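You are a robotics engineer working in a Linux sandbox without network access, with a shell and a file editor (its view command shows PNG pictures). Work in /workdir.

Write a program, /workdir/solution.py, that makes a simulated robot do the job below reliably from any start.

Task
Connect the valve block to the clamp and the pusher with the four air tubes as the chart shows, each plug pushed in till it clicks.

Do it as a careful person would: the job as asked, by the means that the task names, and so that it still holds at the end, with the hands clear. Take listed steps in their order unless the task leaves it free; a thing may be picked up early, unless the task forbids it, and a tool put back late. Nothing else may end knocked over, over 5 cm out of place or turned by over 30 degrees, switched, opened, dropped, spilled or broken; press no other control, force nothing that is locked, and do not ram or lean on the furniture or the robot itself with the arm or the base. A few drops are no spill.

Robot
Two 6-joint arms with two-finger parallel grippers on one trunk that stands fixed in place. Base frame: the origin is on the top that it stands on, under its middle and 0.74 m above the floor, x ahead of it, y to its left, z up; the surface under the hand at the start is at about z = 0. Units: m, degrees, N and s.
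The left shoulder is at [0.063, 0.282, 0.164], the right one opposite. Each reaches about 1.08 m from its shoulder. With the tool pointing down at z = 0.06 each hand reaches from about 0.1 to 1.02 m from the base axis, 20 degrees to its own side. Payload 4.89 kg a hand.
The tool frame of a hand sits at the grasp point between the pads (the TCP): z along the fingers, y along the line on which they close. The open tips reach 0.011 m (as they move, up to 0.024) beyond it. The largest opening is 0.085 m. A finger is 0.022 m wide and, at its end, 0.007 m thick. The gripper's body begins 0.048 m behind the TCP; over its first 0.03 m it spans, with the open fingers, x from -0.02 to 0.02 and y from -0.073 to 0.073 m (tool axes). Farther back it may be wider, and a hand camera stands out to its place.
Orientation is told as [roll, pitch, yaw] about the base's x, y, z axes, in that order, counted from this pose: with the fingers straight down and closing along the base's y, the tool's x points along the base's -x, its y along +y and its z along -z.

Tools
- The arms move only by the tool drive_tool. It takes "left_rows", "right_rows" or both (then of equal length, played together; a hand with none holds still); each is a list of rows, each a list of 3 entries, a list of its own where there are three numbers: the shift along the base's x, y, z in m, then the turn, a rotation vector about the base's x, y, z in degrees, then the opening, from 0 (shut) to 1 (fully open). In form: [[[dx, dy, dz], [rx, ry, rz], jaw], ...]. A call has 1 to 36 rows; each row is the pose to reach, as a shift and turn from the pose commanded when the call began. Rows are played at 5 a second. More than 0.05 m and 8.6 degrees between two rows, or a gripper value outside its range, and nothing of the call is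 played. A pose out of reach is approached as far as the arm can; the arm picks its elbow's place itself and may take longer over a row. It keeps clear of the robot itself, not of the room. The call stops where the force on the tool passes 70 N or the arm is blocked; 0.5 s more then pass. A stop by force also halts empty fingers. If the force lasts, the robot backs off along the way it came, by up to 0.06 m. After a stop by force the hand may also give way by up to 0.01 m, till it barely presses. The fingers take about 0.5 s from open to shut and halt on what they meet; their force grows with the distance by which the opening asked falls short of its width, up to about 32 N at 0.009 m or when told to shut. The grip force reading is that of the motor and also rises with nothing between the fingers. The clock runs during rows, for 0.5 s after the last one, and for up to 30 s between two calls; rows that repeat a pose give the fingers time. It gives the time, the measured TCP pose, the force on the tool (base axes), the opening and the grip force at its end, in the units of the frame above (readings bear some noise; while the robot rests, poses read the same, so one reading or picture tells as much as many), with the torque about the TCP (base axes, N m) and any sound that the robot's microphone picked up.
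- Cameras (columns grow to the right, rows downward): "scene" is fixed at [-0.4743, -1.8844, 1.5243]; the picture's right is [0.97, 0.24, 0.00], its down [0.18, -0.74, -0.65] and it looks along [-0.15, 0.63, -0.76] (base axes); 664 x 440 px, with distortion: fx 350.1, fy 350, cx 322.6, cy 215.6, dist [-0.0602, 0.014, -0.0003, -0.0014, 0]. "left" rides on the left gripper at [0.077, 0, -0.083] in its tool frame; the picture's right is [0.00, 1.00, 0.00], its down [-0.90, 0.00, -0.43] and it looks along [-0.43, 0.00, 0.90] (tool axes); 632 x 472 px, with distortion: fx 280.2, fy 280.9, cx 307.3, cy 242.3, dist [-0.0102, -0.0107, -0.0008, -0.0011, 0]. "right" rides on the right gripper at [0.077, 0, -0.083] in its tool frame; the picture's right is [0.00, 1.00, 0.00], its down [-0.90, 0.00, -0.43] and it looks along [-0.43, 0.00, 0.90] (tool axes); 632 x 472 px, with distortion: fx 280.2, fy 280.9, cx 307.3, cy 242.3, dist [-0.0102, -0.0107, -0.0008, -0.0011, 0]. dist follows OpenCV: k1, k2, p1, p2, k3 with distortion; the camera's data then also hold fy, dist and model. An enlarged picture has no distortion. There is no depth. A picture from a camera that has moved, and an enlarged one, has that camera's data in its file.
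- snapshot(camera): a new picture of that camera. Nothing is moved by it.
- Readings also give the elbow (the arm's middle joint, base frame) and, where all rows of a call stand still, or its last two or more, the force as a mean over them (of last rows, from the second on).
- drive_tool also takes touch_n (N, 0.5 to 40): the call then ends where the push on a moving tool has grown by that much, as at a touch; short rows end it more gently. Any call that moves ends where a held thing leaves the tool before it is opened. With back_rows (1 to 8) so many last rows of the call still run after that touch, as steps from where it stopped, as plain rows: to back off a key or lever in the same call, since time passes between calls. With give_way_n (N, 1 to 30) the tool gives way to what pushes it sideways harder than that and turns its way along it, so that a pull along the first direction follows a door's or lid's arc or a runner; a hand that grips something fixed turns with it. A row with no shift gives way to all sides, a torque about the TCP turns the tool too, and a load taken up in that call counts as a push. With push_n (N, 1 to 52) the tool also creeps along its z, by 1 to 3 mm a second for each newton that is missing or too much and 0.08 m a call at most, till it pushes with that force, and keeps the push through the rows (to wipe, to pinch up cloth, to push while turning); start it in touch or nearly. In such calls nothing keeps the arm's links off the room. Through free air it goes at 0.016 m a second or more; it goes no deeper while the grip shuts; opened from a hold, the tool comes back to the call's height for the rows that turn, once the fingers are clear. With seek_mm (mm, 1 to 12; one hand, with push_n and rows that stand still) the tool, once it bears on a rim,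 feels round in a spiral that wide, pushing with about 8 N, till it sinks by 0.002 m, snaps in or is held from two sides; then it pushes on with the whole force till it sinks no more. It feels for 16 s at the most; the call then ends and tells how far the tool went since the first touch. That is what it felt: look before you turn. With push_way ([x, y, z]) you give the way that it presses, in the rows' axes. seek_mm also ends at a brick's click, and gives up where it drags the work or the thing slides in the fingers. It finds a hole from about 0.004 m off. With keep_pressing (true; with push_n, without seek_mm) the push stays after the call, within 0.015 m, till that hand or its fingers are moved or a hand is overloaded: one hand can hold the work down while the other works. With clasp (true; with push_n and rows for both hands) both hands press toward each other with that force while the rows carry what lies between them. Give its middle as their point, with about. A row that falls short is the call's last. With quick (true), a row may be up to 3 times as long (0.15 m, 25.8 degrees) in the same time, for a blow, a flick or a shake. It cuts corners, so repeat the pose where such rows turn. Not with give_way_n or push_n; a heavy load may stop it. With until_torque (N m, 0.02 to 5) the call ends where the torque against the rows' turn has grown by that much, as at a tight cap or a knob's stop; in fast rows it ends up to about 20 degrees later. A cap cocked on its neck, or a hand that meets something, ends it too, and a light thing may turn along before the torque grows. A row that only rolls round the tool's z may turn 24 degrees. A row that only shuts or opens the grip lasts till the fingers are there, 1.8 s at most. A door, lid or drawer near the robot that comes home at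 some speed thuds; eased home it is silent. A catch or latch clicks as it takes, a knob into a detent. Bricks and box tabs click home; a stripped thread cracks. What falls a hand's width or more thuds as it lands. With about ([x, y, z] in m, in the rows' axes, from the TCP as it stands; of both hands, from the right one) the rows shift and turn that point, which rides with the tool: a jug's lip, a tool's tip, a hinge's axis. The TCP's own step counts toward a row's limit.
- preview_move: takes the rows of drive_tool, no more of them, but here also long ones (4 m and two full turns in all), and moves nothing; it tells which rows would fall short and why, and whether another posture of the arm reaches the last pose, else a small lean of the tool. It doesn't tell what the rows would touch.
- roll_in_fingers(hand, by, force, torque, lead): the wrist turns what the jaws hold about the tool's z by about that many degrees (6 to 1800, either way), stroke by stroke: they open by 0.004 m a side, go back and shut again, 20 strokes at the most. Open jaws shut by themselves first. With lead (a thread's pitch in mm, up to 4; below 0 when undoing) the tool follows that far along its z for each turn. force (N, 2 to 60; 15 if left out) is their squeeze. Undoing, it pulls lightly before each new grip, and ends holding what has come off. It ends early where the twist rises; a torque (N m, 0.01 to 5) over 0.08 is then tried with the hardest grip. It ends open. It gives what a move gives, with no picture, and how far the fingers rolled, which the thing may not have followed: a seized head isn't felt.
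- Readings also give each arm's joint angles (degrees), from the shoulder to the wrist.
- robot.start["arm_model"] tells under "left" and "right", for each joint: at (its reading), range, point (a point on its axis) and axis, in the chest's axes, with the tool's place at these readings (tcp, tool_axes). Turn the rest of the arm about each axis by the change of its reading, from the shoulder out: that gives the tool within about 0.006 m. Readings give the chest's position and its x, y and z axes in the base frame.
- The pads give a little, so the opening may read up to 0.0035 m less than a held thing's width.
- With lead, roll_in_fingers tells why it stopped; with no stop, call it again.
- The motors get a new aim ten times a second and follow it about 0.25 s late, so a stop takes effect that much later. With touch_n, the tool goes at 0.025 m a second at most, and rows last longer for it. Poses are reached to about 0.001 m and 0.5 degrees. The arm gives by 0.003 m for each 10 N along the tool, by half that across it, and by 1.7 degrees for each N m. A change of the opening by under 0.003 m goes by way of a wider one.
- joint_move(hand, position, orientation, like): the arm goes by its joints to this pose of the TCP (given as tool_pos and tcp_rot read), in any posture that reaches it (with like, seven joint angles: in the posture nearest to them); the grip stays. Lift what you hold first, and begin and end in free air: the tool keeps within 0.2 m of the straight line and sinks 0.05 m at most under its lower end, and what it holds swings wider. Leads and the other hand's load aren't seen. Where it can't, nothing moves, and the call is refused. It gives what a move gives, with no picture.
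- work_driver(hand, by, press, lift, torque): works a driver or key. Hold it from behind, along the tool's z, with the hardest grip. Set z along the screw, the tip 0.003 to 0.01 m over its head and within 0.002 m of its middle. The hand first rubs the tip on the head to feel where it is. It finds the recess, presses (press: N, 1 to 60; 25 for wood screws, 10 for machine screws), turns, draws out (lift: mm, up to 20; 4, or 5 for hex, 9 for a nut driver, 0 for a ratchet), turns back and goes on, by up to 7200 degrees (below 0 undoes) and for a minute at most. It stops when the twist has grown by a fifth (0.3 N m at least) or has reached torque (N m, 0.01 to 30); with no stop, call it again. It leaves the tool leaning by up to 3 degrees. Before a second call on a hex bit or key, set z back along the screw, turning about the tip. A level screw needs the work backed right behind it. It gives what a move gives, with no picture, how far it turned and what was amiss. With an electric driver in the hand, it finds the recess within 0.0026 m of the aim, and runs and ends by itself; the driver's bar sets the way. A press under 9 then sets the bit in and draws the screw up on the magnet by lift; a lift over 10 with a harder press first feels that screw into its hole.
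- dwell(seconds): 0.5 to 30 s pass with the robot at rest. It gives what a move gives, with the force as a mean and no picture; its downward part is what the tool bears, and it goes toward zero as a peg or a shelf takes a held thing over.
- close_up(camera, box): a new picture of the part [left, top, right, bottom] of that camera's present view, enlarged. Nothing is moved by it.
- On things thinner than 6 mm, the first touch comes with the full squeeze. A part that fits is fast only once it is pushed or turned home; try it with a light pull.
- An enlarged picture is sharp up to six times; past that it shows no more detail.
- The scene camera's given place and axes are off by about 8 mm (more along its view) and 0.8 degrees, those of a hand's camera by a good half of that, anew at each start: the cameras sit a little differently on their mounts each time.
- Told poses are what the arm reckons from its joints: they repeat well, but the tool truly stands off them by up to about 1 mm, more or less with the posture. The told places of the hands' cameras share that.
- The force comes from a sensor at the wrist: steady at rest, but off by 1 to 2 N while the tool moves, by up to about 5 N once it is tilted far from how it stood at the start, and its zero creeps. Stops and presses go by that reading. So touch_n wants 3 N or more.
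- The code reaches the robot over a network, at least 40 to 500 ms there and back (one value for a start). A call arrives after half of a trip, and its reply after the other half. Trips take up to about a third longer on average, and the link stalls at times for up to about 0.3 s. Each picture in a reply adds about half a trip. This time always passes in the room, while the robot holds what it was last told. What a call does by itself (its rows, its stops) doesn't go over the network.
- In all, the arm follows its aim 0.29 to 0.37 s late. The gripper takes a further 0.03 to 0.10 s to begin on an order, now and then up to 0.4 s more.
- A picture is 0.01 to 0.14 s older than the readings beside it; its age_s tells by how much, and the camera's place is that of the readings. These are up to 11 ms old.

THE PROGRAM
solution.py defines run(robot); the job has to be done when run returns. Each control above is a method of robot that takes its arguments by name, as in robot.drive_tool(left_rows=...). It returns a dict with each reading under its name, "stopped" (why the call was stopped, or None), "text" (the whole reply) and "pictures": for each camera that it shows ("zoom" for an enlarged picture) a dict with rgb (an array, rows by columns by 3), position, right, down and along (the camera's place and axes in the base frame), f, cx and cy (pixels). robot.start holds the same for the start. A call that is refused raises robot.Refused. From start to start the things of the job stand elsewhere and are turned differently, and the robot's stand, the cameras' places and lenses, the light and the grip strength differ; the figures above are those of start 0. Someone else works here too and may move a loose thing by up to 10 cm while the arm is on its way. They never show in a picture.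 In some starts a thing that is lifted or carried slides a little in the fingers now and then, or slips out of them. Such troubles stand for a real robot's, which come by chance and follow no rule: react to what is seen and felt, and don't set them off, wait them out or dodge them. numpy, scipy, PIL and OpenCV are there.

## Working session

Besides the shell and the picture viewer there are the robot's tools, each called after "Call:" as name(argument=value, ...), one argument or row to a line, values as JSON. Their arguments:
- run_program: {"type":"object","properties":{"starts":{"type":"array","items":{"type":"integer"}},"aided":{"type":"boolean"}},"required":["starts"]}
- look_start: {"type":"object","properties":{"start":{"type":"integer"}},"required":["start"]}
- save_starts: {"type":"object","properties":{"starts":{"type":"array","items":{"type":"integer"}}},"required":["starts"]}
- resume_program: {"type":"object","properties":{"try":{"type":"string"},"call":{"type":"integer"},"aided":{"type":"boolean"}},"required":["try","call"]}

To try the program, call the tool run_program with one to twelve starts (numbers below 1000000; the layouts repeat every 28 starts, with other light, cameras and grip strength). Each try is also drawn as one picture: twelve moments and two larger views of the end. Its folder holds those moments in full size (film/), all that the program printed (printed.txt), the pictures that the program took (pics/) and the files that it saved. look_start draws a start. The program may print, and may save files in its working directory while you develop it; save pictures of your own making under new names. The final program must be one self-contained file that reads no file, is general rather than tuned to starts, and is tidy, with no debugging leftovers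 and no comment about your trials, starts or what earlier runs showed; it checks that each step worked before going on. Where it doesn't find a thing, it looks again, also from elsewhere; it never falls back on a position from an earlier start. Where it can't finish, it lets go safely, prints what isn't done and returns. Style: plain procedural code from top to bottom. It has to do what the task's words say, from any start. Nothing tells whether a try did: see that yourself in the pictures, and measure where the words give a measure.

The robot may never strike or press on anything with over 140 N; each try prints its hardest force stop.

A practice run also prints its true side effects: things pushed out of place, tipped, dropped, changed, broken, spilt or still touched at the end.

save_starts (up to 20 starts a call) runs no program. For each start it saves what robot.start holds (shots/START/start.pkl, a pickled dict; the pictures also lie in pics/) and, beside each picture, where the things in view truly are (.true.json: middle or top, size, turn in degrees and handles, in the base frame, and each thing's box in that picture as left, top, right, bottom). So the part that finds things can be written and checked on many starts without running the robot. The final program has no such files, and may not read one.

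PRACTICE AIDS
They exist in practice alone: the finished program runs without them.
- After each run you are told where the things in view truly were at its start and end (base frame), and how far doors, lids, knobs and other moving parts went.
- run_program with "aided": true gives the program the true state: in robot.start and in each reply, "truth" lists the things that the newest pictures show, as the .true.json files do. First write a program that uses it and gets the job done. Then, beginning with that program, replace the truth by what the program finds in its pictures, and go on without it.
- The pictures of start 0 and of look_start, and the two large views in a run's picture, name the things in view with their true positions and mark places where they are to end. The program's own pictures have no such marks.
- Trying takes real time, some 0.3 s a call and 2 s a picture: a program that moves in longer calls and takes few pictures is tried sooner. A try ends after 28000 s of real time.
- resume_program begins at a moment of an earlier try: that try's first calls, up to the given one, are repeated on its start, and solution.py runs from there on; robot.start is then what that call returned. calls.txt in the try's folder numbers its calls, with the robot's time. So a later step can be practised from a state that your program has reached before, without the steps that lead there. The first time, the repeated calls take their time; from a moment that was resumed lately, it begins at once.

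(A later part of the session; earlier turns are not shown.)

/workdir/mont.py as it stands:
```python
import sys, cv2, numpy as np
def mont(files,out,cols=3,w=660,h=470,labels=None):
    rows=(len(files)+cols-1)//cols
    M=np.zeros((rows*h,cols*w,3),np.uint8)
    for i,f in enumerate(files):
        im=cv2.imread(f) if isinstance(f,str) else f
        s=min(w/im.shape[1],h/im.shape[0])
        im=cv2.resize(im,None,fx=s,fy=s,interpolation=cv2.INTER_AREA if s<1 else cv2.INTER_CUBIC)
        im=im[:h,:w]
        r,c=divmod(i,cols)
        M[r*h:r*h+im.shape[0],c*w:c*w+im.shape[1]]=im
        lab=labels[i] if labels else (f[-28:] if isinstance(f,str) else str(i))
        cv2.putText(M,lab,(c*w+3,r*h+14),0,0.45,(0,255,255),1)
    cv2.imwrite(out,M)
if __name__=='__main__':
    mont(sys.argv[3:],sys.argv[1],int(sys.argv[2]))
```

View /workdir/tmp/a.png

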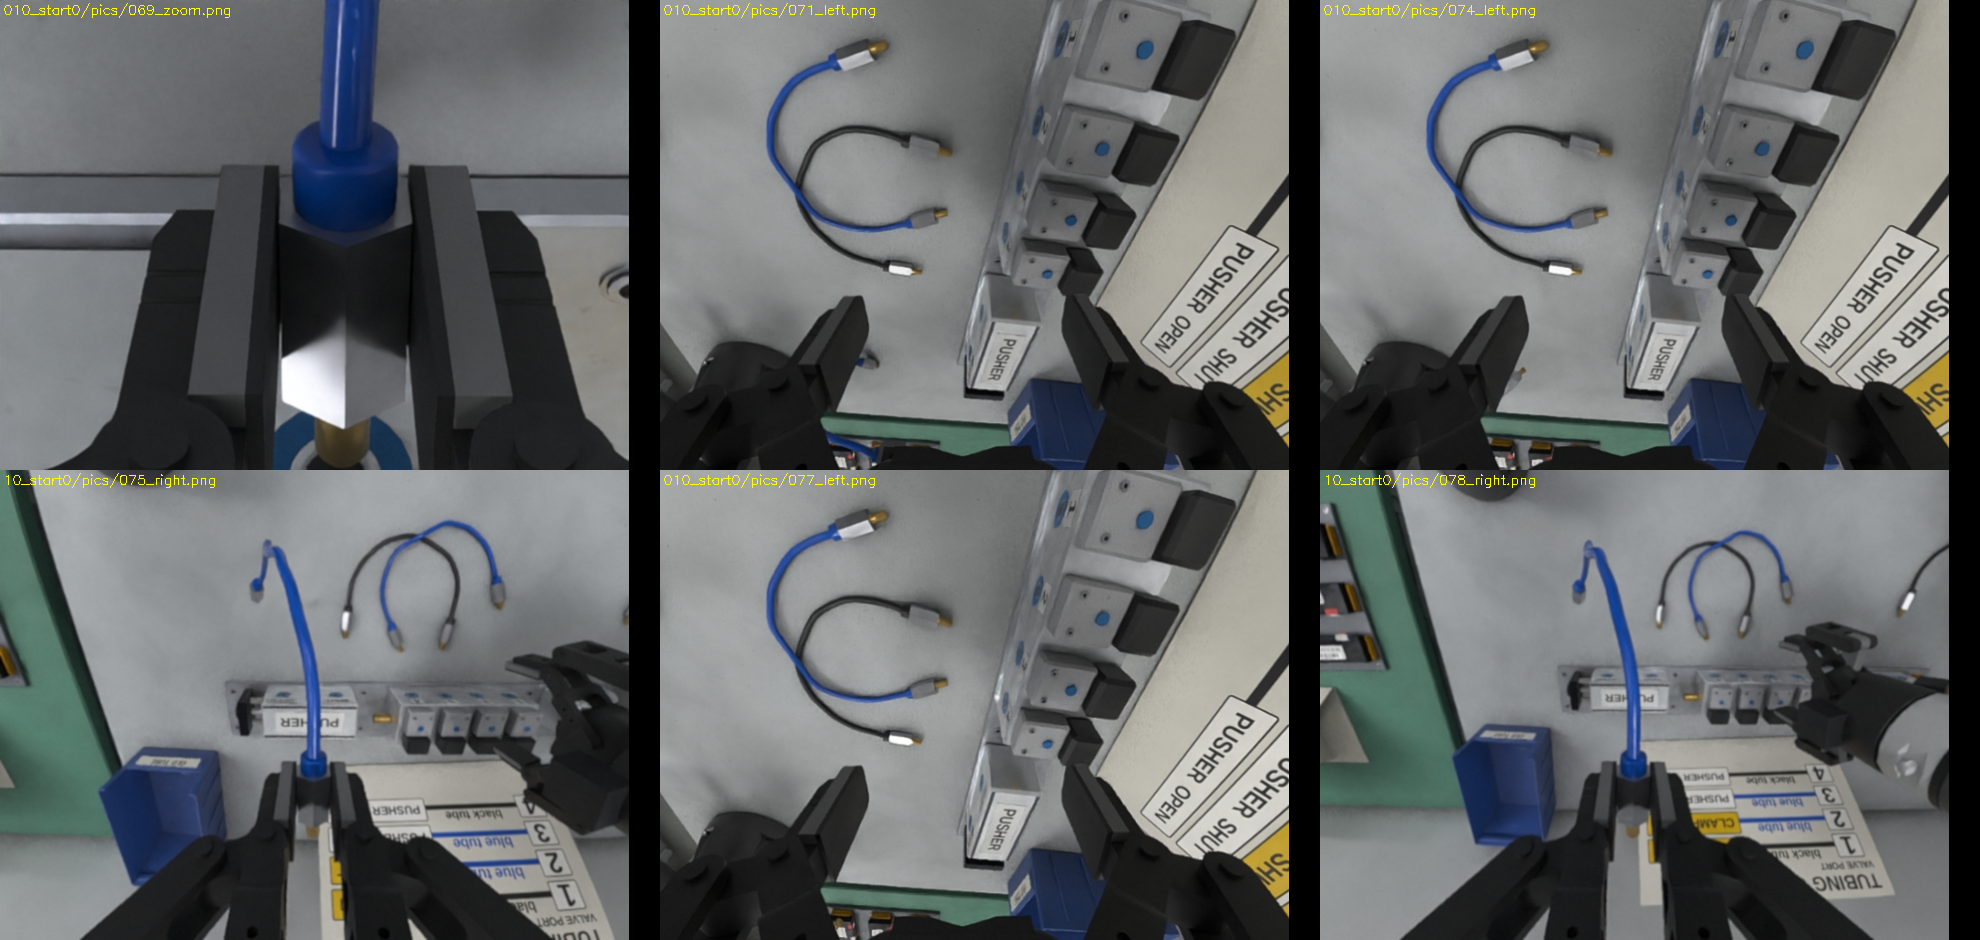

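```bash
cd /workdir; mkdir -p parts; cat > parts/p1_base.py <<'E'
"""Connects the valve block to the clamp and the pusher with four push-in air tubes."""
import cv2
import numpy as np
from scipy import ndimage
from scipy.optimize import least_squares
from scipy.spatial.transform import Rotation

# The tubing chart: valve port, colour of the tube, port at the cylinder.
CHART = [("1", "black", "CLAMP OPEN"), ("2", "blue", "CLAMP SHUT"),
         ("3", "blue", "PUSHER SHUT"), ("4", "black", "PUSHER OPEN")]

# The ports lie in one row on the fixture: metres to the left of its middle.
PORTS = {"CLAMP OPEN": 0.27, "CLAMP SHUT": 0.19, "1": 0.075, "2": 0.025,
         "3": -0.025, "4": -0.075, "PUSHER SHUT": -0.19, "PUSHER OPEN": -0.27}
PORT_Z = 0.05
RING_RADII = (0.0057, 0.0098)

# A plug, measured back from its tip: brass stem, hexagon, collar in the tube's colour.
STEM, HEX_END, PLUG_END = 0.012, 0.039, 0.047
STEM_RADIUS, HEX_RADIUS, COLLAR_RADIUS = 0.003, 0.0083, 0.0058
PLUG_Z = 0.0075

HANDS = ("left", "right")
SIDE = {"left": 1, "right": -1}
FULL_GAP = 0.085
FINGER_REACH = 0.024
ARM_ROOM = 0.535            # the arms' joints stay within this distance to either side
TOOL_DOWN = np.diag([-1.0, 1.0, -1.0])
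UP = np.array([0.0, 0.0, 1.0])


# ---------------------------------------------------------------- geometry

def turn(yaw=0.0, pitch=0.0, roll=0.0):
    """The hand's turn from pointing straight down, as a matrix."""
    return Rotation.from_euler("xyz", [roll, pitch, yaw], degrees=True).as_matrix()


def heading(yaw):
    return np.array([np.cos(np.radians(yaw)), np.sin(np.radians(yaw)), 0.0])


def yaw_of(vector):
    return float(np.degrees(np.arctan2(vector[1], vector[0])))


def wrap(degrees):
    return (degrees + 180.0) % 360.0 - 180.0


def unit(vector):
    return vector / np.linalg.norm(vector)


def posture(hand, position, rotation):
    """Elbow bend, wrist roll, elbow and wrist places for a tool pose; None if out of reach."""
    side = SIDE[hand]
    shoulder = np.array([0.06, 0.42 * side, 0.164])
    along = -rotation[:, 2]
    hub = np.asarray(position) - 0.242 * along - shoulder
    radius = np.hypot(hub[0], hub[1])
    if radius < 0.15:
        return None
    swing = yaw_of(hub) + side * np.degrees(np.arcsin(0.134 / radius))
    ahead, across = heading(swing), heading(swing + 90)
    link = unit(np.cross(along, across))
    wrist = hub - 0.1 * link * np.sign(link @ ahead)
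    out, up = wrist @ ahead, wrist[2]
    cosine = (out ** 2 + up ** 2 - 0.425 ** 2 - 0.392 ** 2) / (2 * 0.425 * 0.392)
    if abs(cosine) > 1:
        return None
    bend = np.arccos(cosine)
    rise = np.arctan2(up, out) + np.arctan2(0.392 * np.sin(bend), 0.425 + 0.392 * cosine)
    return {"bend": np.degrees(bend), "swing": swing, "across": across,
            "elbow": shoulder + 0.425 * (np.cos(rise) * ahead + np.sin(rise) * UP),
            "wrist": shoulder + out * ahead + up * UP}


def in_reach(hand, position, rotation):
    """Whether the arm reaches the pose without folding up or sticking out sideways."""
    arm = posture(hand, position, rotation)
    if arm is None or not 22 < arm["bend"] < 158:
        return False
    side = SIDE[hand]
    widest = max(side * arm["elbow"][1], side * arm["wrist"][1]) + 0.055
    return hand == "right" or widest < ARM_ROOM


# ---------------------------------------------------------------- moving

def take_reply(job, reply):
    job["readings"].update({k: v for k, v in reply.items() if k.startswith(HANDS)})


def tool_pose(job, hand):
    roll, pitch, yaw = job["readings"][hand + "_tcp_rot"]
    return np.array(job["readings"][hand + "_tool_pos"]), turn(yaw, pitch, roll)


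def force(job, hand):
    return np.array(job["readings"][hand + "_contact_force"])


def gap(job, hand):
    return job["readings"][hand + "_finger_gap"]


def rows_through(start, poses, jaw, step):
    """Rows that lead from the start pose through the poses in straight, even steps."""
    rows = []
    for (p0, r0), (p1, r1) in zip([start] + poses, poses):
        swing = Rotation.from_matrix(r1 @ r0.T).as_rotvec()
        count = int(max(1, np.ceil(np.linalg.norm(p1 - p0) / step), np.ceil(np.linalg.norm(swing) / 0.135)))
        for share in np.arange(1, count + 1) / count:
            rows.append((p0 + share * (p1 - p0), Rotation.from_rotvec(share * swing).as_matrix() @ r0, jaw))
    return rows


def as_steps(start, rows):
    return [[(p - start[0]).tolist(), Rotation.from_matrix(r @ start[1].T).as_rotvec(degrees=True).tolist(), jaw]
            for p, r, jaw in rows]


def move(job, hand, poses, opening=None, step=0.04, rest=1, **options):
    """Drives a hand through poses (position, rotation). Returns the last reply with all that was heard."""
    if opening is not None:
        job["jaw"][hand] = min(1.0, opening / FULL_GAP)
    poses = [(np.array(p, float), r) for p, r in poses]
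    rows = rows_through(job["aim"][hand], poses, job["jaw"][hand], step)
    rows += rows[-1:] * rest
    heard = ""
    while rows:
        batch, rows = rows[:36], rows[36:]
        reply = job["robot"].drive_tool(**{hand + "_rows": as_steps(job["aim"][hand], batch)}, **options)
        take_reply(job, reply)
        heard += str(reply.get("heard", ""))
        job["aim"][hand] = batch[-1][:2]
        strayed = np.linalg.norm(tool_pose(job, hand)[0] - batch[-1][0]) > 0.015
        if reply["stopped"] or strayed or "push_n" in options:
            job["aim"][hand] = tool_pose(job, hand)
            break
    return dict(reply, heard=heard)


def set_opening(job, hand, opening):
    return move(job, hand, [job["aim"][hand]], opening=opening, rest=4)


def arrived(job, hand, position, within=0.004):
    return np.linalg.norm(tool_pose(job, hand)[0] - position) < within


def is_clear(job, hand, poses):
    """Whether the robot can follow the poses without meeting itself."""
    if not all(in_reach(hand, p, r) for p, r in poses):
        return False
    rows = as_steps(job["aim"][hand], [(np.array(p), r, job["jaw"][hand]) for p, r in poses])
    return "fall short" not in job["robot"].preview_move(**{hand + "_rows": rows})["text"]


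def park(job, hand):
    """Takes a hand up and aside, out of the other one's way."""
    home = np.array([0.43, 0.36 * SIDE[hand], 0.50])
    position, rotation = job["aim"][hand]
    if np.linalg.norm(position - home) > 0.02:
        lifted = np.array([position[0], position[1], max(position[2], 0.14)])
        halfway = np.array([max(position[0], 0.40), position[1], max(position[2], 0.30)])
        move(job, hand, [(lifted, rotation), (halfway, turn()), (home, turn())], rest=0)


def other(hand):
    return "left" if hand == "right" else "right"


def travel(job, hand, position, rotation, opening=None):
    """Takes an empty hand to a pose by way of a safe height, with the other hand parked."""
    park(job, other(hand))
    here, facing = job["aim"][hand]
    position = np.array(position, float)
    poses = []
    if here[2] < 0.14 and np.linalg.norm((position - here)[:2]) > 0.03:
        poses.append((np.array([here[0], here[1], 0.14]), facing))
    if here[2] > 0.4:
        poses.append((np.array([0.41, (here[1] + position[1]) / 2, max(0.3, position[2])]), turn()))
    if position[2] < 0.14 and np.linalg.norm((position - here)[:2]) > 0.03:
        poses.append((np.array([position[0], position[1], 0.14]), rotation))
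    move(job, hand, poses + [(position, rotation)], opening=opening)
    return arrived(job, hand, position)


# ---------------------------------------------------------------- cameras

def view_of(picture, hand):
    """A picture with its lens, and its place as the robot tells it."""
    u, _, vt = np.linalg.svd(np.column_stack([picture["right"], picture["down"], picture["along"]]))
    return {"hand": hand, "rgb": np.asarray(picture["rgb"]),
            "told": (np.array(picture["position"], float), u @ vt),
            "lens": np.array([[picture["f"], 0, picture["cx"]],
                              [0, picture.get("fy", picture["f"]), picture["cy"]], [0, 0, 1.0]]),
            "dist": np.array(picture.get("dist", np.zeros(5)), float)}


def mounted(view, mount):
    """The view with its camera's place corrected by the mount's error (shift, turn)."""
    position, axes = view["told"]
    return dict(view, eye=position + axes @ mount[:3], axes=axes @ Rotation.from_rotvec(mount[3:]).as_matrix())


def look(job, hand, box=None):
    robot = job["robot"]
    reply = robot.snapshot(camera=hand) if box is None else robot.close_up(camera=hand, box=box)
    view = mounted(view_of(next(iter(reply["pictures"].values())), hand), job["mount"][hand])
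    return dict(view, tool=tool_pose(job, hand), gap=gap(job, hand))


def project(view, points):
    """Pixels of points in the base frame, for an array of any shape."""
    local = (np.asarray(points) - view["eye"]) @ view["axes"]
    depth = np.maximum(local[..., 2], 1e-3)
    x, y = np.clip(local[..., 0] / depth, -1.6, 1.6), np.clip(local[..., 1] / depth, -1.6, 1.6)
    k1, k2, p1, p2, k3 = view["dist"]
    r2 = x * x + y * y
    radial = 1 + r2 * (k1 + r2 * (k2 + r2 * k3))
    xd = x * radial + 2 * p1 * x * y + p2 * (r2 + 2 * x * x)
    yd = y * radial + p1 * (r2 + 2 * y * y) + 2 * p2 * x * y
    lens = view["lens"]
    return np.stack([lens[0, 0] * xd + lens[0, 2], lens[1, 1] * yd + lens[1, 2]], axis=-1)


def rays(view, pixels):
    flat = cv2.undistortPoints(np.asarray(pixels, float).reshape(-1, 1, 2), view["lens"], view["dist"])[:, 0]
    return np.column_stack([flat, np.ones(len(flat))]) @ view["axes"].T


def on_plane(view, pixels, point, normal=UP):
    """Where the pixels' rays meet a plane."""
    ways = rays(view, pixels)
    return view["eye"] + ways * (((point - view["eye"]) @ normal) / (ways @ normal))[:, None]


def sample(image, pixels, outside=0):
    """The image's values at an array of pixels."""
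    shape = pixels.shape[:-1]
    flat = pixels.reshape(-1, shape[-1], 2).astype(np.float32)
    values = cv2.remap(image, flat[..., 0], flat[..., 1], cv2.INTER_LINEAR,
                       borderMode=cv2.BORDER_CONSTANT, borderValue=(outside,) * 4)
    return values.reshape(shape + image.shape[2:])


def colours(view):
    """Brightness, blueness and brassiness of each pixel, free of the camera's colour cast."""
    rgb = cv2.GaussianBlur(view["rgb"].astype(np.float32), (0, 0), 0.6)
    light = rgb.mean(axis=2)
    plain = (light > 60) & (light < 235) & (np.ptp(rgb, axis=2) < 0.25 * light)
    grey = np.median(rgb[plain], axis=0) if plain.sum() > 500 else np.full(3, 128.0)
    red, green, blue = np.moveaxis(rgb / grey.astype(np.float32), 2, 0)
    light = (red + green + blue) / 3
    return {"light": light, "blue": (blue - red) / (light + 0.25),
            "brass": (0.6 * red + 0.4 * green - blue) / (light + 0.25)}


E
cat > parts/p2_ports.py <<'E'
# ---------------------------------------------------------------- the ports

def port_place(fixture, name):
    """A port's mouth, for a fixture given as (x, y, yaw of the way into the ports)."""
    return np.array([fixture[0], fixture[1], PORT_Z]) + PORTS[name] * heading(fixture[2] + 90)


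def guess_fixture(view):
    """Finds the row of blue port rings in a picture. Returns the fixture, or None."""
    blue = colours(view)["blue"]
    count, _, stats, middles = cv2.connectedComponentsWithStats((blue > 0.16).astype(np.uint8))
    if count < 6:
        return None
    spots = on_plane(view, middles[1:], PORT_Z * UP)
    scale = np.linalg.norm(spots - view["eye"], axis=1) / view["lens"][0, 0]
    width = stats[1:, :2 + 2][:, 2:].max(axis=1) * scale
    spots = spots[(width > 0.014) & (width < 0.036) & (stats[1:, 4] > 12)][:, :2]
    offsets = np.array(list(PORTS.values()))
    best = (4, None)
    for first in spots:
        for second in spots:
            way = first - second
            length = np.linalg.norm(way)
            if length < 0.09 or abs(wrap(yaw_of(way) - 90)) > 45:
                continue
            for high, low in zip(*np.nonzero(abs((offsets[:, None] - offsets) / length - 1) < 0.08)):
                stride = way / (offsets[high] - offsets[low])
                middle = first - offsets[high] * stride
                misses = np.linalg.norm(middle + offsets[:, None, None] * stride - spots, axis=2).min(axis=1)
                score = np.clip(1.3 - misses / 0.006, 0, 1).sum()
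                if score > best[0]:
                    best = (score, np.array([middle[0], middle[1], yaw_of(way) - 90]))
    return best[1]


def find_ring(view, tint, place, yaw, reach):
    """The pixel of a port ring's centre near its expected place; None unless it shows whole."""
    cell = 0.0004
    inner, outer = RING_RADII
    half = int((outer + 0.003) / cell)
    grid = np.arange(-half - int(reach / cell), half + int(reach / cell) + 1) * cell
    left = heading(yaw + 90)
    pixels = project(view, place + grid[None, :, None] * left + grid[:, None, None] * UP)
    patch = sample(tint["blue"], pixels)
    radius = np.hypot(*np.mgrid[-half:half + 1, -half:half + 1]) * cell
    ring = cv2.GaussianBlur(((radius > inner) & (radius < outer)).astype(np.float32), (0, 0), 2.0)
    match = cv2.matchTemplate(patch, ring, cv2.TM_CCOEFF_NORMED)
    row, column = np.unravel_index(np.argmax(match), match.shape)
    if match[row, column] < 0.75 or not (0 < row < len(match) - 1 and 0 < column < len(match) - 1):
        return None
    window = np.s_[row:row + 2 * half + 1, column:column + 2 * half + 1]
    light = sample(tint["light"], pixels)[window]
    around = light[(radius > outer + 0.001) & (radius < outer + 0.003)]
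    if patch[window][ring > 0.8].mean() < 0.15 or around.min() < 0.5 * np.median(around):
        return None
    shift = []
    for a, b, c in (match[row, column - 1:column + 2], match[row - 1:row + 2, column]):
        shift.append(0.5 * (a - c) / (a - 2 * b + c) * cell)
    return project(view, place + (grid[column + half] + shift[0]) * left + (grid[row + half] + shift[1]) * UP)


def sight_rings(view, fixture, reach):
    """The rings that a view shows from in front: (view, port, pixel) for each."""
    tint = colours(view)
    sightings = []
    for name in PORTS:
        place = port_place(fixture, name)
        if unit(place - view["eye"]) @ heading(fixture[2]) > 0.3:
            pixel = find_ring(view, tint, place, fixture[2], reach)
            if pixel is not None:
                sightings.append((view, name, pixel))
    return sightings


def fit_fixture(sightings, fixture, mount):
    """Fits the fixture's place and the camera mount's error to the ring sightings of one hand."""
    def misses(x):
        pixels = [project(mounted(view, x[3:]), port_place(x[:3], name)) - pixel for view, name, pixel in sightings]
        return np.concatenate(pixels + [x[3:6] * 0.2 / 0.006, x[6:] * 0.2 / 0.01])

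    fit = least_squares(misses, np.r_[fixture, mount], loss="soft_l1", f_scale=0.4,
                        x_scale=[0.001, 0.001, 0.1] + [0.001] * 3 + [0.002] * 3)
    return fit.x[:3], fit.x[3:], float(np.median(abs(fit.fun[:-6])))


def search_fixture(job, hand):
    """Looks over the bench from several places till the row of ports shows."""
    for x, y, z, pitch in [(0.24, -0.06, 0.23, -10), (0.24, 0.08, 0.2, -18), (0.26, -0.18, 0.2, -18),
                           (0.34, -0.05, 0.22, -15), (0.2, -0.08, 0.18, -5)]:
        travel(job, hand, [x, y, z], turn(0, pitch), opening=FULL_GAP)
        fixture = guess_fixture(look(job, hand))
        if fixture is not None:
            return fixture
    return None


def calibrate(job, hand, fixture):
    """Views the ports from several sides to learn both their place and how the camera sits."""
    sightings = []
    stations = [(0.0, 0.17, 0.19, 0, -12), (0.10, 0.14, 0.16, -35, -12), (-0.10, 0.14, 0.16, 35, -12),
                (0.0, 0.13, 0.125, 0, -25), (0.14, 0.13, 0.17, 5, 0), (-0.14, 0.13, 0.17, -5, 0),
                (0.0, 0.12, 0.16, -40, -10), (0.0, 0.12, 0.16, 40, -10),
                (0.2, 0.13, 0.16, -45, -10), (-0.2, 0.13, 0.16, 45, -10)]
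    views = []
    for left, back, height, yaw, pitch in stations:
        rotation = turn(fixture[2] + yaw, pitch)
        eye = np.array([fixture[0], fixture[1], PORT_Z + height]) + turn(fixture[2]) @ [-back, left, 0]
        position = eye - rotation @ [-0.077, 0, 0.083]
        position[2] = max(position[2], 0.155)
        if not is_clear(job, hand, [(position, rotation)]) or not travel(job, hand, position, rotation, FULL_GAP):
            continue
        views.append(look(job, hand))
        sightings += sight_rings(views[-1], fixture, 0.016)
        if len(sightings) >= 4:
            fixture, job["mount"][hand], _ = fit_fixture(sightings, fixture, job["mount"][hand])
        yaws = [yaw_of(view["tool"][1][:, 0]) for view in views]
        if len(views) >= 6 and np.ptp(yaws) > 60:
            break
    sightings = [s for view in views for s in sight_rings(mounted(view, job["mount"][hand]), fixture, 0.004)]
    if len(sightings) < 12:
        return False
    job["fixture"][hand], job["mount"][hand], miss = fit_fixture(sightings, fixture, job["mount"][hand])
    debug("calibrated", hand, len(views), len(sightings), job["fixture"][hand], job["mount"][hand], miss)
    return miss < 0.6


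E
sed -i 's/stats\[1:, :2 + 2\]\[:, 2:\]/stats[1:, 2:4]/' parts/p2_ports.py
cat > parts/dev.py <<'E'
# ---------------------------------------------------------------- development only
import pickle, time
np.set_printoptions(precision=4, suppress=True, linewidth=170)
VIEWS = []
def debug(*a):
    print(*a)
_look = look
def look(job, hand, box=None):
    robot = job["robot"]
    reply = robot.snapshot(camera=hand) if box is None else robot.close_up(camera=hand, box=box)
    view = mounted(view_of(next(iter(reply["pictures"].values())), hand), job["mount"][hand])
    view = dict(view, tool=tool_pose(job, hand), gap=gap(job, hand), truth=reply.get("truth"), n=len(VIEWS), box=box)
    import inspect
    view["by"] = inspect.stack()[1].function
    VIEWS.append(view)
    return view
def dump(job):
    small = [dict({k: x for k, x in v.items() if k != "tint"}, rgb=cv2.imencode(".png", v["rgb"])[1]) for v in VIEWS]
    pickle.dump(dict(views=small, job={k: v for k, v in job.items() if k != "robot"}), open("dump.pkl", "wb"))
def new_job(robot):
    job = {"robot": robot, "readings": {}, "jaw": {h: 1.0 for h in HANDS}, "mount": {h: np.zeros(6) for h in HANDS}, "fixture": {}}
    take_reply(job, robot.start)
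    job["aim"] = {h: tool_pose(job, h) for h in HANDS}
    return job


E
cat > parts/t_survey.py <<'E'
def run(robot):
    job = new_job(robot)
    park(job, "left"); park(job, "right")
    fixture = search_fixture(job, "right")
    debug("guess", fixture, len(VIEWS))
    for hand in ("right", "left"):
        debug(calibrate(job, hand, fixture))
        fixture = job["fixture"][hand]
        for y in (0.0, 0.2):
            travel(job, hand, [fixture[0] - 0.06, y * SIDE[hand], 0.22], turn(0, 22), FULL_GAP); look(job, hand)
    park(job, "left")
    dump(job)
E
cat parts/p1_base.py parts/p2_ports.py parts/dev.py parts/t_survey.py > solution.py
python3 - <<'E'
import pickle
from solution import *
for s in range(12):
    out=pickle.load(open(f'runs/008_start{s}/out.pkl','rb'))
    for i in (4,5):
        h,r,z=out[i]; v=mounted(view_of(list(z['pictures'].values())[0],h),np.zeros(6))
        f=guess_fixture(v); print(s,h,f, None if f is None else len(sight_rings(v,f,0.016)),end=' | ')
    print()
E
```

```text
0 left [0.4092 0.0307 0.967 ] 7 | 0 right [ 0.4145  0.0367 -0.1866] 7 | 
1 left [ 0.3534 -0.073   0.0987] 6 | 1 right [ 0.3548 -0.0733  0.3259] 7 | 
2 left [0.4061 0.0299 0.2535] 7 | 2 right [0.4001 0.0345 0.3266] 7 | 
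3 left [ 0.4066  0.0236 -0.047 ] 7 | 3 right [0.4018 0.0172 0.1733] 6 | 
4 left [0.4051 0.0272 0.2128] 7 | 4 right [0.4064 0.0336 0.0373] 7 | 
5 left [0.3993 0.032  0.6129] 7 | 5 right [0.4056 0.0304 0.1078] 7 | 
6 left [0.4075 0.0244 0.2488] 7 | 6 right [ 0.4137  0.0316 -0.2367] 7 | 
7 left [0.4037 0.0756 0.3109] 8 | 7 right [ 0.4084  0.0804 -0.4669] 6 | 
8 left [ 0.4026  0.028  -0.1503] 7 | 8 right [ 0.4094  0.0291 -0.0985] 7 | 
9 left [0.4054 0.0194 0.2175] 7 | 9 right [0.4101 0.0321 0.4992] 7 | 
10 left [ 0.4038 -0.0233 -0.0179] 6 | 10 right [ 0.4059 -0.0144 -0.201 ] 7 | 
11 left [ 0.3057 -0.0186  0.654 ] 5 | 11 right [ 0.302  -0.0161 -0.1385] 5 | 
```

Call:
run_program(
  starts=[1,11,12,13,14,15,16,17,18,19],
  aided=true,
)

```text
start 1: the program ran to its end; ended at 59 s after 50 calls; force stops 0; side effects: none; picture: runs/011_start1/film.png
truly, at the start (base frame, m): blue air tube middle [0.192, 0.057, 0.003]; blue tube plug middle [0.226, -0.037, 0.007], turned -112.0 degrees; blue tube plug middle [0.293, 0.056, 0.007], turned -139.0 degrees; blue air tube middle [0.178, -0.266, 0.003]; blue tube plug middle [0.228, -0.369, 0.007], turned -109.0 degrees; blue tube plug middle [0.281, -0.218, 0.007], turned -109.0 degrees; black air tube middle [0.147, 0.194, 0.003]; black tube plug middle [0.243, 0.208, 0.007], turned -30.0 degrees; black tube plug middle [0.169, 0.295, 0.007], turned -59.0 degrees; black air tube middle [0.176, 0.006, 0.006]; black tube plug middle [0.211, -0.103, 0.007], turned -118.0 degrees; black tube plug middle [0.282, 0.036, 0.007], turned -122.0 degrees; parts bin middle [0.6, -0.55, 0.063], turned -93.0 degrees; tubing chart middle [0.605, -0.107, 0.133], turned -93.0 degrees
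truly, at the end (base frame, m): blue air tube middle [0.192, 0.057, 0.003]; blue tube plug middle [0.226, -0.037, 0.007], turned -112.0 degrees; blue tube plug middle [0.293, 0.056, 0.007], turned -139.0 degrees; blue air tube middle [0.178, -0.266, 0.003]; blue tube plug middle [0.228, -0.369, 0.007], turned -109.0 degrees; blue tube plug middle [0.281, -0.218, 0.007], turned -109.0 degrees; black air tube middle [0.147, 0.194, 0.003]; black tube plug middle [0.243, 0.208, 0.007], turned -30.0 degrees; black tube plug middle [0.169, 0.295, 0.007], turned -59.0 degrees; black air tube middle [0.176, 0.006, 0.006]; black tube plug middle [0.211, -0.103, 0.007], turned -118.0 degrees; black tube plug middle [0.282, 0.036, 0.007], turned -122.0 degrees
guess [ 0.3573 -0.0769  0.3016] 1
calibrated right 6 32 [ 0.3545 -0.0691  0.0232] [ 0.0037 -0.0002  0.0078  0.0024  0.0071  0.0043] 0.11062680127800206
True
calibrated left 6 35 [ 0.3536 -0.0711 -0.0047] [-0.0008 -0.0021 -0.0005 -0.0094  0.0061 -0.001 ] 0.10914962187268884
True

start 11: the program ran to its end; ended at 55 s after 50 calls; force stops 0; side effects: none; picture: runs/011_start11/film.png
truly, at the start (base frame, m): blue air tube middle [0.118, 0.138, 0.003]; blue tube plug middle [0.171, 0.037, 0.007], turned -106.0 degrees; blue tube plug middle [0.221, 0.192, 0.007], turned -106.0 degrees; blue air tube middle [0.122, -0.189, 0.003]; blue tube plug middle [0.239, -0.17, 0.007], turned -123.0 degrees; black air tube middle [0.081, 0.155, 0.006]; black tube plug middle [0.189, 0.132, 0.008], turned -58.0 degrees; black tube plug middle [0.116, 0.257, 0.007], turned -66.0 degrees; black air tube middle [0.121, -0.141, 0.006]; black tube plug middle [0.205, -0.218, 0.007], turned -88.0 degrees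; black tube plug middle [0.199, -0.061, 0.007], turned -90.0 degrees; tubing chart middle [0.547, -0.108, 0.133], turned -86.0 degrees; parts bin middle [0.55, -0.5, 0.063], turned -93.0 degrees
truly, at the end (base frame, m): blue air tube middle [0.118, 0.138, 0.003]; blue tube plug middle [0.171, 0.037, 0.007], turned -106.0 degrees; blue tube plug middle [0.221, 0.192, 0.007], turned -106.0 degrees; blue air tube middle [0.122, -0.189, 0.003]; blue tube plug middle [0.239, -0.17, 0.007], turned -123.0 degrees; black air tube middle [0.081, 0.155, 0.006]; black tube plug middle [0.189, 0.132, 0.008], turned -58.0 degrees; black tube plug middle [0.116, 0.257, 0.007], turned -66.0 degrees; black air tube middle [0.121, -0.141, 0.006]; black tube plug middle [0.205, -0.218, 0.007], turned -88.0 degrees; black tube plug middle [0.199, -0.061, 0.007], turned -90.0 degrees
guess [ 0.3023 -0.0183 -0.2428] 1
calibrated right 6 34 [ 0.3045 -0.0186  0.0729] [-0.0006 -0.0015  0.0047 -0.0122  0.0015 -0.0036] 0.08624662711989117
True
calibrated left 6 34 [ 0.3035 -0.0198  0.0209] [ 0.0005  0.0019 -0.0036  0.0039 -0.002   0.0101] 0.07176800738702127
True

start 12: the program ran to its end; ended at 52 s after 50 calls; force stops 0; side effects: none; picture: runs/011_start12/film.png
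truly, at the start (base frame, m): blue air tube middle [0.215, -0.315, 0.003]; parts bin middle [0.65, -0.45, 0.063], turned -93.0 degrees; tubing chart middle [0.621, 0.111, 0.133], turned -91.0 degrees
truly, at the end (base frame, m): blue air tube middle [0.241, 0.153, 0.006]; blue tube plug middle [0.326, 0.081, 0.007], turned -85.0 degrees; blue tube plug middle [0.321, 0.23, 0.008], turned -92.0 degrees; blue air tube middle [0.215, -0.315, 0.003]; blue tube plug middle [0.31, -0.378, 0.007], turned -79.0 degrees; blue tube plug middle [0.279, -0.221, 0.007], turned -79.0 degrees; black air tube middle [0.263, 0.235, 0.003]; black tube plug middle [0.345, 0.156, 0.007], turned -89.0 degrees; black tube plug middle [0.342, 0.316, 0.007], turned -89.0 degrees; black air tube middle [0.257, -0.064, 0.003]; black tube plug middle [0.341, -0.142, 0.007], turned -88.0 degrees; black tube plug middle [0.335, 0.018, 0.007], turned -88.0 degrees
guess [ 0.407   0.0298 -0.3114] 1
calibrated right 6 36 [0.4049 0.0296 0.0242] [ 0.0014 -0.0027 -0.0052 -0.0019 -0.0043 -0.003 ] 0.09391233303382762
True
calibrated left 6 37 [ 0.4067  0.0299 -0.0507] [-0.0024 -0.0026  0.0014  0.0018 -0.0029  0.0059] 0.079836803944346
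True

start 13: the program ran to its end; ended at 56 s after 50 calls; force stops 0; side effects: none; picture: runs/011_start13/film.png
truly, at the start (base frame, m): blue tube plug middle [0.318, 0.043, 0.007], turned -97.0 degrees; blue tube plug middle [0.336, 0.202, 0.007], turned -97.0 degrees; blue air tube middle [0.246, -0.171, 0.003]; blue tube plug middle [0.342, -0.231, 0.007], turned -78.0 degrees; blue tube plug middle [0.31, -0.076, 0.007], turned -77.0 degrees; black air tube middle [0.212, 0.415, 0.003]; black tube plug middle [0.324, 0.433, 0.007], turned -126.0 degrees; black tube plug middle [0.324, -0.173, 0.008], turned -86.0 degrees; black tube plug middle [0.309, -0.013, 0.007], turned -85.0 degrees; tubing chart middle [0.645, -0.033, 0.133], turned -95.0 degrees; parts bin middle [0.65, -0.45, 0.063], turned -93.0 degrees
truly, at the end (base frame, m): blue air tube middle [0.246, 0.131, 0.003]; blue tube plug middle [0.318, 0.043, 0.007], turned -97.0 degrees; blue tube plug middle [0.336, 0.202, 0.007], turned -97.0 degrees; blue air tube middle [0.246, -0.171, 0.003]; blue tube plug middle [0.342, -0.231, 0.007], turned -78.0 degrees; blue tube plug middle [0.31, -0.076, 0.007], turned -77.0 degrees; black air tube middle [0.212, 0.415, 0.003]; black tube plug middle [0.231, 0.303, 0.007], turned -126.0 degrees; black tube plug middle [0.324, 0.433, 0.007], turned -126.0 degrees; black air tube middle [0.236, -0.099, 0.006]; black tube plug middle [0.324, -0.173, 0.008], turned -86.0 degrees; black tube plug middle [0.309, -0.013, 0.007], turned -85.0 degrees
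guess [0.4084 0.0256 0.2114] 1
calibrated right 6 36 [ 0.4063  0.0309 -0.0036] [ 0.0046 -0.0011 -0.0068  0.0044 -0.0018  0.0017] 0.11094498185435953
True
calibrated left 6 35 [0.4038 0.0306 0.0101] [-0.0022 -0.0009  0.0002 -0.0013  0.0058 -0.0012] 0.11340658018643524
True

start 14: the program ran to its end; ended at 64 s after 50 calls; force stops 0; side effects: none; picture: runs/011_start14/film.png
truly, at the start (base frame, m): black tube plug middle [0.357, -0.144, 0.007], turned -89.0 degrees; black tube plug middle [0.355, 0.016, 0.007], turned -90.0 degrees; tubing chart middle [0.667, 0.131, 0.133], turned -90.0 degrees; parts bin middle [0.65, -0.45, 0.063], turned -93.0 degrees
truly, at the end (base frame, m): blue air tube middle [0.208, 0.043, 0.006]; blue tube plug middle [0.277, -0.049, 0.009], turned -99.0 degrees; blue tube plug middle [0.301, 0.114, 0.007], turned -95.0 degrees; blue air tube middle [0.178, -0.272, 0.003]; blue tube plug middle [0.274, -0.333, 0.007], turned -78.0 degrees; blue tube plug middle [0.241, -0.177, 0.007], turned -78.0 degrees; black air tube middle [0.232, 0.358, 0.003]; black tube plug middle [0.267, 0.249, 0.007], turned -118.0 degrees; black tube plug middle [0.341, 0.391, 0.007], turned -118.0 degrees; black air tube middle [0.275, -0.065, 0.003]; black tube plug middle [0.357, -0.144, 0.007], turned -89.0 degrees; black tube plug middle [0.355, 0.016, 0.007], turned -90.0 degrees
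guess [0.411  0.0331 0.429 ] 1
calibrated right 6 33 [ 0.4059  0.0298 -0.0301] [ 0.0009 -0.0009  0.0114  0.0011 -0.0007  0.0066] 0.11667291197271368
True
calibrated left 6 36 [ 0.4048  0.0318 -0.0253] [ 0.0009 -0.0049 -0.0017 -0.007   0.0028 -0.004 ] 0.10291804526195847
True

start 15: the program ran to its end; ended at 59 s after 50 calls; force stops 0; side effects: none; picture: runs/011_start15/film.png
truly, at the start (base frame, m): blue tube plug middle [0.312, 0.203, 0.007], turned -102.0 degrees; blue air tube middle [0.25, -0.29, 0.003]; blue tube plug middle [0.341, -0.358, 0.007], turned -82.0 degrees; blue tube plug middle [0.319, -0.199, 0.007], turned -82.0 degrees; black tube plug middle [0.306, -0.077, 0.007], turned -89.0 degrees; black tube plug middle [0.307, 0.084, 0.007], turned -91.0 degrees; tubing chart middle [0.625, -0.022, 0.133], turned -92.0 degrees
truly, at the end (base frame, m): blue air tube middle [0.221, 0.141, 0.006]; blue tube plug middle [0.293, 0.059, 0.008], turned -93.0 degrees; blue tube plug middle [0.312, 0.203, 0.007], turned -102.0 degrees; blue air tube middle [0.25, -0.29, 0.003]; blue tube plug middle [0.341, -0.358, 0.007], turned -82.0 degrees; blue tube plug middle [0.319, -0.199, 0.007], turned -82.0 degrees; black air tube middle [0.215, 0.348, 0.003]; black tube plug middle [0.284, 0.257, 0.007], turned -99.0 degrees; black tube plug middle [0.308, 0.415, 0.007], turned -99.0 degrees; black air tube middle [0.226, 0.004, 0.003]; black tube plug middle [0.306, -0.077, 0.007], turned -89.0 degrees; black tube plug middle [0.307, 0.084, 0.007], turned -91.0 degrees
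guess [0.4041 0.0325 0.0204] 1
calibrated right 6 36 [ 0.4062  0.0311 -0.0241] [ 0.0008  0.0016 -0.0002 -0.0003 -0.005   0.0016] 0.10906531777553141
True
calibrated left 6 34 [0.4043 0.033  0.1891] [-0.0022  0.0041 -0.0049  0.0004  0.0013  0.0061] 0.11921716259712412
True

start 16: the program ran to its end; ended at 63 s after 50 calls; force stops 0; side effects: none; picture: runs/011_start16/film.png
truly, at the start (base frame, m): blue air tube middle [0.211, 0.034, 0.003]; blue tube plug middle [0.319, -0.004, 0.007], turned -65.0 degrees; blue tube plug middle [0.251, 0.141, 0.007], turned -65.0 degrees; blue air tube middle [0.248, -0.307, 0.003]; blue tube plug middle [0.36, -0.328, 0.007], turned -56.0 degrees; blue tube plug middle [0.271, -0.195, 0.007], turned -56.0 degrees; black air tube middle [0.236, 0.364, 0.003]; black tube plug middle [0.342, 0.323, 0.007], turned -67.0 degrees; black tube plug middle [0.278, 0.469, 0.007], turned -67.0 degrees; black air tube middle [0.227, 0.007, 0.006]; black tube plug middle [0.277, -0.093, 0.007], turned -108.0 degrees; black tube plug middle [0.33, 0.049, 0.007], turned -113.0 degrees; tubing chart middle [0.634, 0.076, 0.133], turned -90.0 degrees
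truly, at the end (base frame, m): blue air tube middle [0.211, 0.034, 0.003]; blue tube plug middle [0.319, -0.004, 0.007], turned -65.0 degrees; blue tube plug middle [0.251, 0.141, 0.007], turned -65.0 degrees; blue air tube middle [0.248, -0.307, 0.003]; blue tube plug middle [0.36, -0.328, 0.007], turned -56.0 degrees; blue tube plug middle [0.271, -0.195, 0.007], turned -56.0 degrees; black air tube middle [0.236, 0.364, 0.003]; black tube plug middle [0.342, 0.323, 0.007], turned -67.0 degrees; black tube plug middle [0.278, 0.469, 0.007], turned -67.0 degrees; black air tube middle [0.227, 0.007, 0.006]; black tube plug middle [0.277, -0.093, 0.007], turned -108.0 degrees; black tube plug middle [0.33, 0.049, 0.007], turned -113.0 degrees
guess [0.4043 0.0838 0.0248] 1
calibrated right 6 34 [ 0.4046  0.0789 -0.0216] [ 0.0014  0.0003  0.0078 -0.0049 -0.01    0.0019] 0.09926363594794907
True
calibrated left 6 34 [0.4068 0.0793 0.0118] [-0.0004 -0.0033  0.0018 -0.0091  0.0094 -0.0008] 0.12476682260631833
True

start 17: the program ran to its end; ended at 70 s after 50 calls; force stops 0; side effects: none; picture: runs/011_start17/film.png
truly, at the start (base frame, m): blue tube plug middle [0.307, 0.057, 0.007], turned -97.0 degrees; blue tube plug middle [0.325, 0.216, 0.007], turned -96.0 degrees; blue tube plug middle [0.3, -0.338, 0.007], turned -65.0 degrees; black air tube middle [0.248, 0.261, 0.006]; black tube plug middle [0.327, 0.177, 0.008], turned -93.0 degrees; black tube plug middle [0.331, 0.337, 0.007], turned -93.0 degrees; black air tube middle [0.232, -0.085, 0.003]; black tube plug middle [0.328, -0.147, 0.007], turned -78.0 degrees; black tube plug middle [0.295, 0.01, 0.007], turned -78.0 degrees; tubing chart middle [0.637, 0.073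, 0.133], turned -87.0 degrees; parts bin middle [0.65, -0.45, 0.063], turned -93.0 degrees
truly, at the end (base frame, m): blue air tube middle [0.235, 0.146, 0.003]; blue tube plug middle [0.307, 0.057, 0.007], turned -97.0 degrees; blue tube plug middle [0.325, 0.216, 0.007], turned -96.0 degrees; blue air tube middle [0.192, -0.3, 0.003]; blue tube plug middle [0.3, -0.338, 0.007], turned -65.0 degrees; blue tube plug middle [0.231, -0.193, 0.007], turned -65.0 degrees; black air tube middle [0.248, 0.261, 0.006]; black tube plug middle [0.327, 0.177, 0.008], turned -93.0 degrees; black tube plug middle [0.331, 0.337, 0.007], turned -93.0 degrees; black air tube middle [0.232, -0.085, 0.003]; black tube plug middle [0.328, -0.147, 0.007], turned -78.0 degrees; black tube plug middle [0.295, 0.01, 0.007], turned -78.0 degrees
guess [0.4026 0.035  0.5158] 1
calibrated right 6 32 [ 0.4037  0.03   -0.0329] [ 0.0033  0.0031  0.0109  0.0037 -0.0117  0.0096] 0.12559545955278395
True
calibrated left 6 34 [ 0.4035  0.0284 -0.0093] [-0.0025  0.0012  0.0045 -0.0049  0.003   0.0074] 0.0656587287344621
True

start 18: the program ran to its end; ended at 61 s after 50 calls; force stops 0; side effects: none; picture: runs/011_start18/film.png
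truly, at the start (base frame, m): blue air tube middle [0.24, 0.135, 0.003]; blue tube plug middle [0.308, 0.043, 0.007], turned -99.0 degrees; blue tube plug middle [0.333, 0.201, 0.007], turned -99.0 degrees; blue air tube middle [0.144, -0.238, 0.003]; blue tube plug middle [0.238, -0.302, 0.007], turned -80.0 degrees; blue tube plug middle [0.209, -0.144, 0.007], turned -80.0 degrees; black air tube middle [0.228, 0.394, 0.003]; black tube plug middle [0.277, 0.291, 0.007], turned -110.0 degrees; black tube plug middle [0.332, 0.441, 0.007], turned -110.0 degrees; black air tube middle [0.264, -0.076, 0.003]; black tube plug middle [0.347, -0.154, 0.007], turned -89.0 degrees; black tube plug middle [0.343, 0.006, 0.007], turned -89.0 degrees; tubing chart middle [0.644, 0.095, 0.133], turned -91.0 degrees; parts bin middle [0.65, -0.45, 0.063], turned -93.0 degrees
truly, at the end (base frame, m): blue air tube middle [0.24, 0.135, 0.003]; blue tube plug middle [0.308, 0.043, 0.007], turned -99.0 degrees; blue tube plug middle [0.333, 0.201, 0.007], turned -99.0 degrees; blue air tube middle [0.144, -0.238, 0.003]; blue tube plug middle [0.238, -0.302, 0.007], turned -80.0 degrees; blue tube plug middle [0.209, -0.144, 0.007], turned -80.0 degrees; black air tube middle [0.228, 0.394, 0.003]; black tube plug middle [0.277, 0.291, 0.007], turned -110.0 degrees; black tube plug middle [0.332, 0.441, 0.007], turned -110.0 degrees; black air tube middle [0.264, -0.076, 0.003]; black tube plug middle [0.347, -0.154, 0.007], turned -89.0 degrees; black tube plug middle [0.343, 0.006, 0.007], turned -89.0 degrees
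guess [0.4003 0.0306 0.2604] 1
calibrated right 6 36 [ 0.4039  0.0294 -0.0253] [-0.001  -0.0021 -0.0026 -0.0108 -0.0044  0.0047] 0.11423085374744346
True
calibrated left 6 35 [0.4055 0.0291 0.0536] [-0.0017  0.0023 -0.003   0.002  -0.0046 -0.0038] 0.14227277669020566
True

start 19: the program ran to its end; ended at 71 s after 50 calls; force stops 0; side effects: none; picture: runs/011_start19/film.png
truly, at the start (base frame, m): blue air tube middle [0.226, 0.223, 0.003]; blue tube plug middle [0.304, 0.14, 0.007], turned -92.0 degrees; blue tube plug middle [0.31, 0.3, 0.007], turned -92.0 degrees; blue air tube middle [0.244, -0.306, 0.003]; blue tube plug middle [0.344, -0.36, 0.007], turned -74.0 degrees; blue tube plug middle [0.3, -0.206, 0.007], turned -74.0 degrees; black air tube middle [0.237, 0.425, 0.003]; black tube plug middle [0.309, 0.337, 0.007], turned -96.0 degrees; black air tube middle [0.228, -0.01, 0.003]; black tube plug middle [0.31, -0.089, 0.007], turned -89.0 degrees; black tube plug middle [0.308, 0.071, 0.007], turned -89.0 degrees; tubing chart middle [0.596, 0.007, 0.133], turned -85.0 degrees
truly, at the end (base frame, m): blue air tube middle [0.226, 0.223, 0.003]; blue tube plug middle [0.304, 0.14, 0.007], turned -92.0 degrees; blue tube plug middle [0.31, 0.3, 0.007], turned -92.0 degrees; blue air tube middle [0.244, -0.306, 0.003]; blue tube plug middle [0.344, -0.36, 0.007], turned -74.0 degrees; blue tube plug middle [0.3, -0.206, 0.007], turned -74.0 degrees; black air tube middle [0.237, 0.425, 0.003]; black tube plug middle [0.309, 0.337, 0.007], turned -96.0 degrees; black tube plug middle [0.327, 0.496, 0.007], turned -96.0 degrees; black air tube middle [0.228, -0.01, 0.003]; black tube plug middle [0.31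, -0.089, 0.007], turned -89.0 degrees; black tube plug middle [0.308, 0.071, 0.007], turned -89.0 degrees
guess [0.3504 0.0792 0.3091] 1
calibrated right 6 33 [ 0.356   0.0791 -0.0253] [-0.0009  0.0009  0.0029 -0.0099  0.0007  0.0043] 0.15344638820721457
True
calibrated left 6 33 [0.3564 0.0807 0.0777] [-0.     -0.0007 -0.0034 -0.0068  0.0056  0.0065] 0.08569959093301804
True
```

```bash
cd /workdir; cat > data.py <<'E'
import pickle,glob,cv2,numpy as np,os
def load(run):
    d=pickle.load(open(f'{run}/dump.pkl','rb'))
    for v in d['views']: v['rgb']=cv2.imdecode(v['rgb'],1)
    return d
def true_plugs(truth):
    out=[]
    for t in truth or []:
        if 'plug' in t['name']:
            a=np.radians(t['yaw']+90); ti=np.radians(t['tilt']); d=np.array([np.cos(a)*np.sin(ti),np.sin(a)*np.sin(ti),-np.cos(ti)])
            out.append(dict(colour=t['name'].split()[0],tip=np.array(t['centre'])+0.0235*d+[0,0,0.0004],yaw=(t['yaw']+270)%360-180,way=d,box=t.get('box')))
    return out
E
python3 - <<'E'
from solution import *
from data import *
from mont import mont
ims=[]
for s,i in ((1,-2),(11,-1),(17,-1)):
    d=load(f'runs/011_start{s}'); v=d['views'][i]; t=colours(v)
    g=lambda a:cv2.cvtColor(np.clip(a*255,0,255).astype(np.uint8),cv2.COLOR_GRAY2BGR)
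    bg=cv2.morphologyEx(cv2.medianBlur(t['light'],3),cv2.MORPH_CLOSE,cv2.getStructuringElement(cv2.MORPH_ELLIPSE,(19,19)))
    ims+=[v['rgb'][:330,:,::-1].copy(),g(t['brass'][:330]*1.5)*np.array([0,1,1],np.uint8)+g(t['blue'][:330])*np.array([1,0,0],np.uint8),g(1-t['light'][:330]/bg[:330])]
    for p in true_plugs(v['truth']):
        u=project(v,np.array([[p['tip']-k*p['way'] for k in (0.005,0.025,0.043,0.052)]]))
        if 0<u[0,0,0]<630: print(s,p['colour'],sample(t['brass'],u)[0][:2],sample(t['blue'],u)[0],sample(1-t['light']/bg,u)[0])
mont(ims,'tmp/a.png',3,660,345,['']*9)
E
```

```text
1 blue [ 0.3466 -0.0238] [-0.4118  0.0231  0.694   0.6782] [0.4353 0.1777 0.4038 0.4707]
1 blue [ 0.298  -0.0335] [-0.3454  0.0254  0.629   0.4506] [0.2761 0.1236 0.3365 0.4106]
1 blue [ 0.3835 -0.0213] [-0.452   0.0167  0.823   0.7977] [0.3823 0.1894 0.3724 0.3589]
1 black [0.3774 0.0129] [-0.4437 -0.0196  0.0322 -0.0098] [0.4784 0.122  0.6471 0.6749]
1 black [ 0.4317 -0.012 ] [-0.5034  0.0113 -0.0205 -0.0013] [ 0.4139 -0.0017  0.6209  0.5029]
1 black [ 0.4151 -0.0035] [-0.49   -0.001  -0.0187  0.0228] [0.3857 0.1465 0.4664 0.7118]
1 black [ 0.342 -0.006] [-0.4064  0.0041  0.0259 -0.0058] [0.3349 0.2653 0.6284 0.5934]
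11 blue [ 0.444  -0.0058] [-0.5256 -0.0007  0.6544  0.8208] [0.2242 0.0949 0.0879 0.4019]
11 blue [ 0.4291 -0.0021] [-0.5082 -0.001   0.5654  0.7216] [0.3496 0.0022 0.1657 0.3288]
11 black [ 0.3987 -0.021 ] [-0.4699  0.0246  0.009  -0.0095] [0.2135 0.2568 0.5695 0.5901]
11 black [ 0.43   -0.0084] [-0.5039  0.004  -0.0121 -0.0218] [ 0.2414 -0.      0.5436  0.6183]
11 black [0.4629 0.0008] [-0.5434 -0.0034  0.0042  0.008 ] [0.4012 0.     0.7673 0.6609]
17 blue [ 0.4038 -0.0095] [-0.4741  0.0041  0.8236  0.6446] [0.4194 0.2178 0.4446 0.5042]
17 blue [ 0.3632 -0.0094] [-0.4268  0.0029  0.6703  0.5985] [0.4346 0.187  0.3295 0.4383]
17 black [ 0.3871 -0.0031] [-0.4542 -0.0058 -0.009  -0.0245] [0.5315 0.256  0.7032 0.6926]
17 black [ 0.383  -0.0186] [-0.4554  0.013  -0.0083 -0.0145] [ 0.41   -0.0115  0.5144  0.6437]
17 black [ 0.3818 -0.0412] [-0.4472  0.0451  0.0085 -0.0153] [ 0.4418 -0.0002  0.2706  0.5898]
17 black [ 0.3897 -0.0084] [-0.458   0.0044  0.0008 -0.0008] [0.3207 0.0481 0.6759 0.7213]
```

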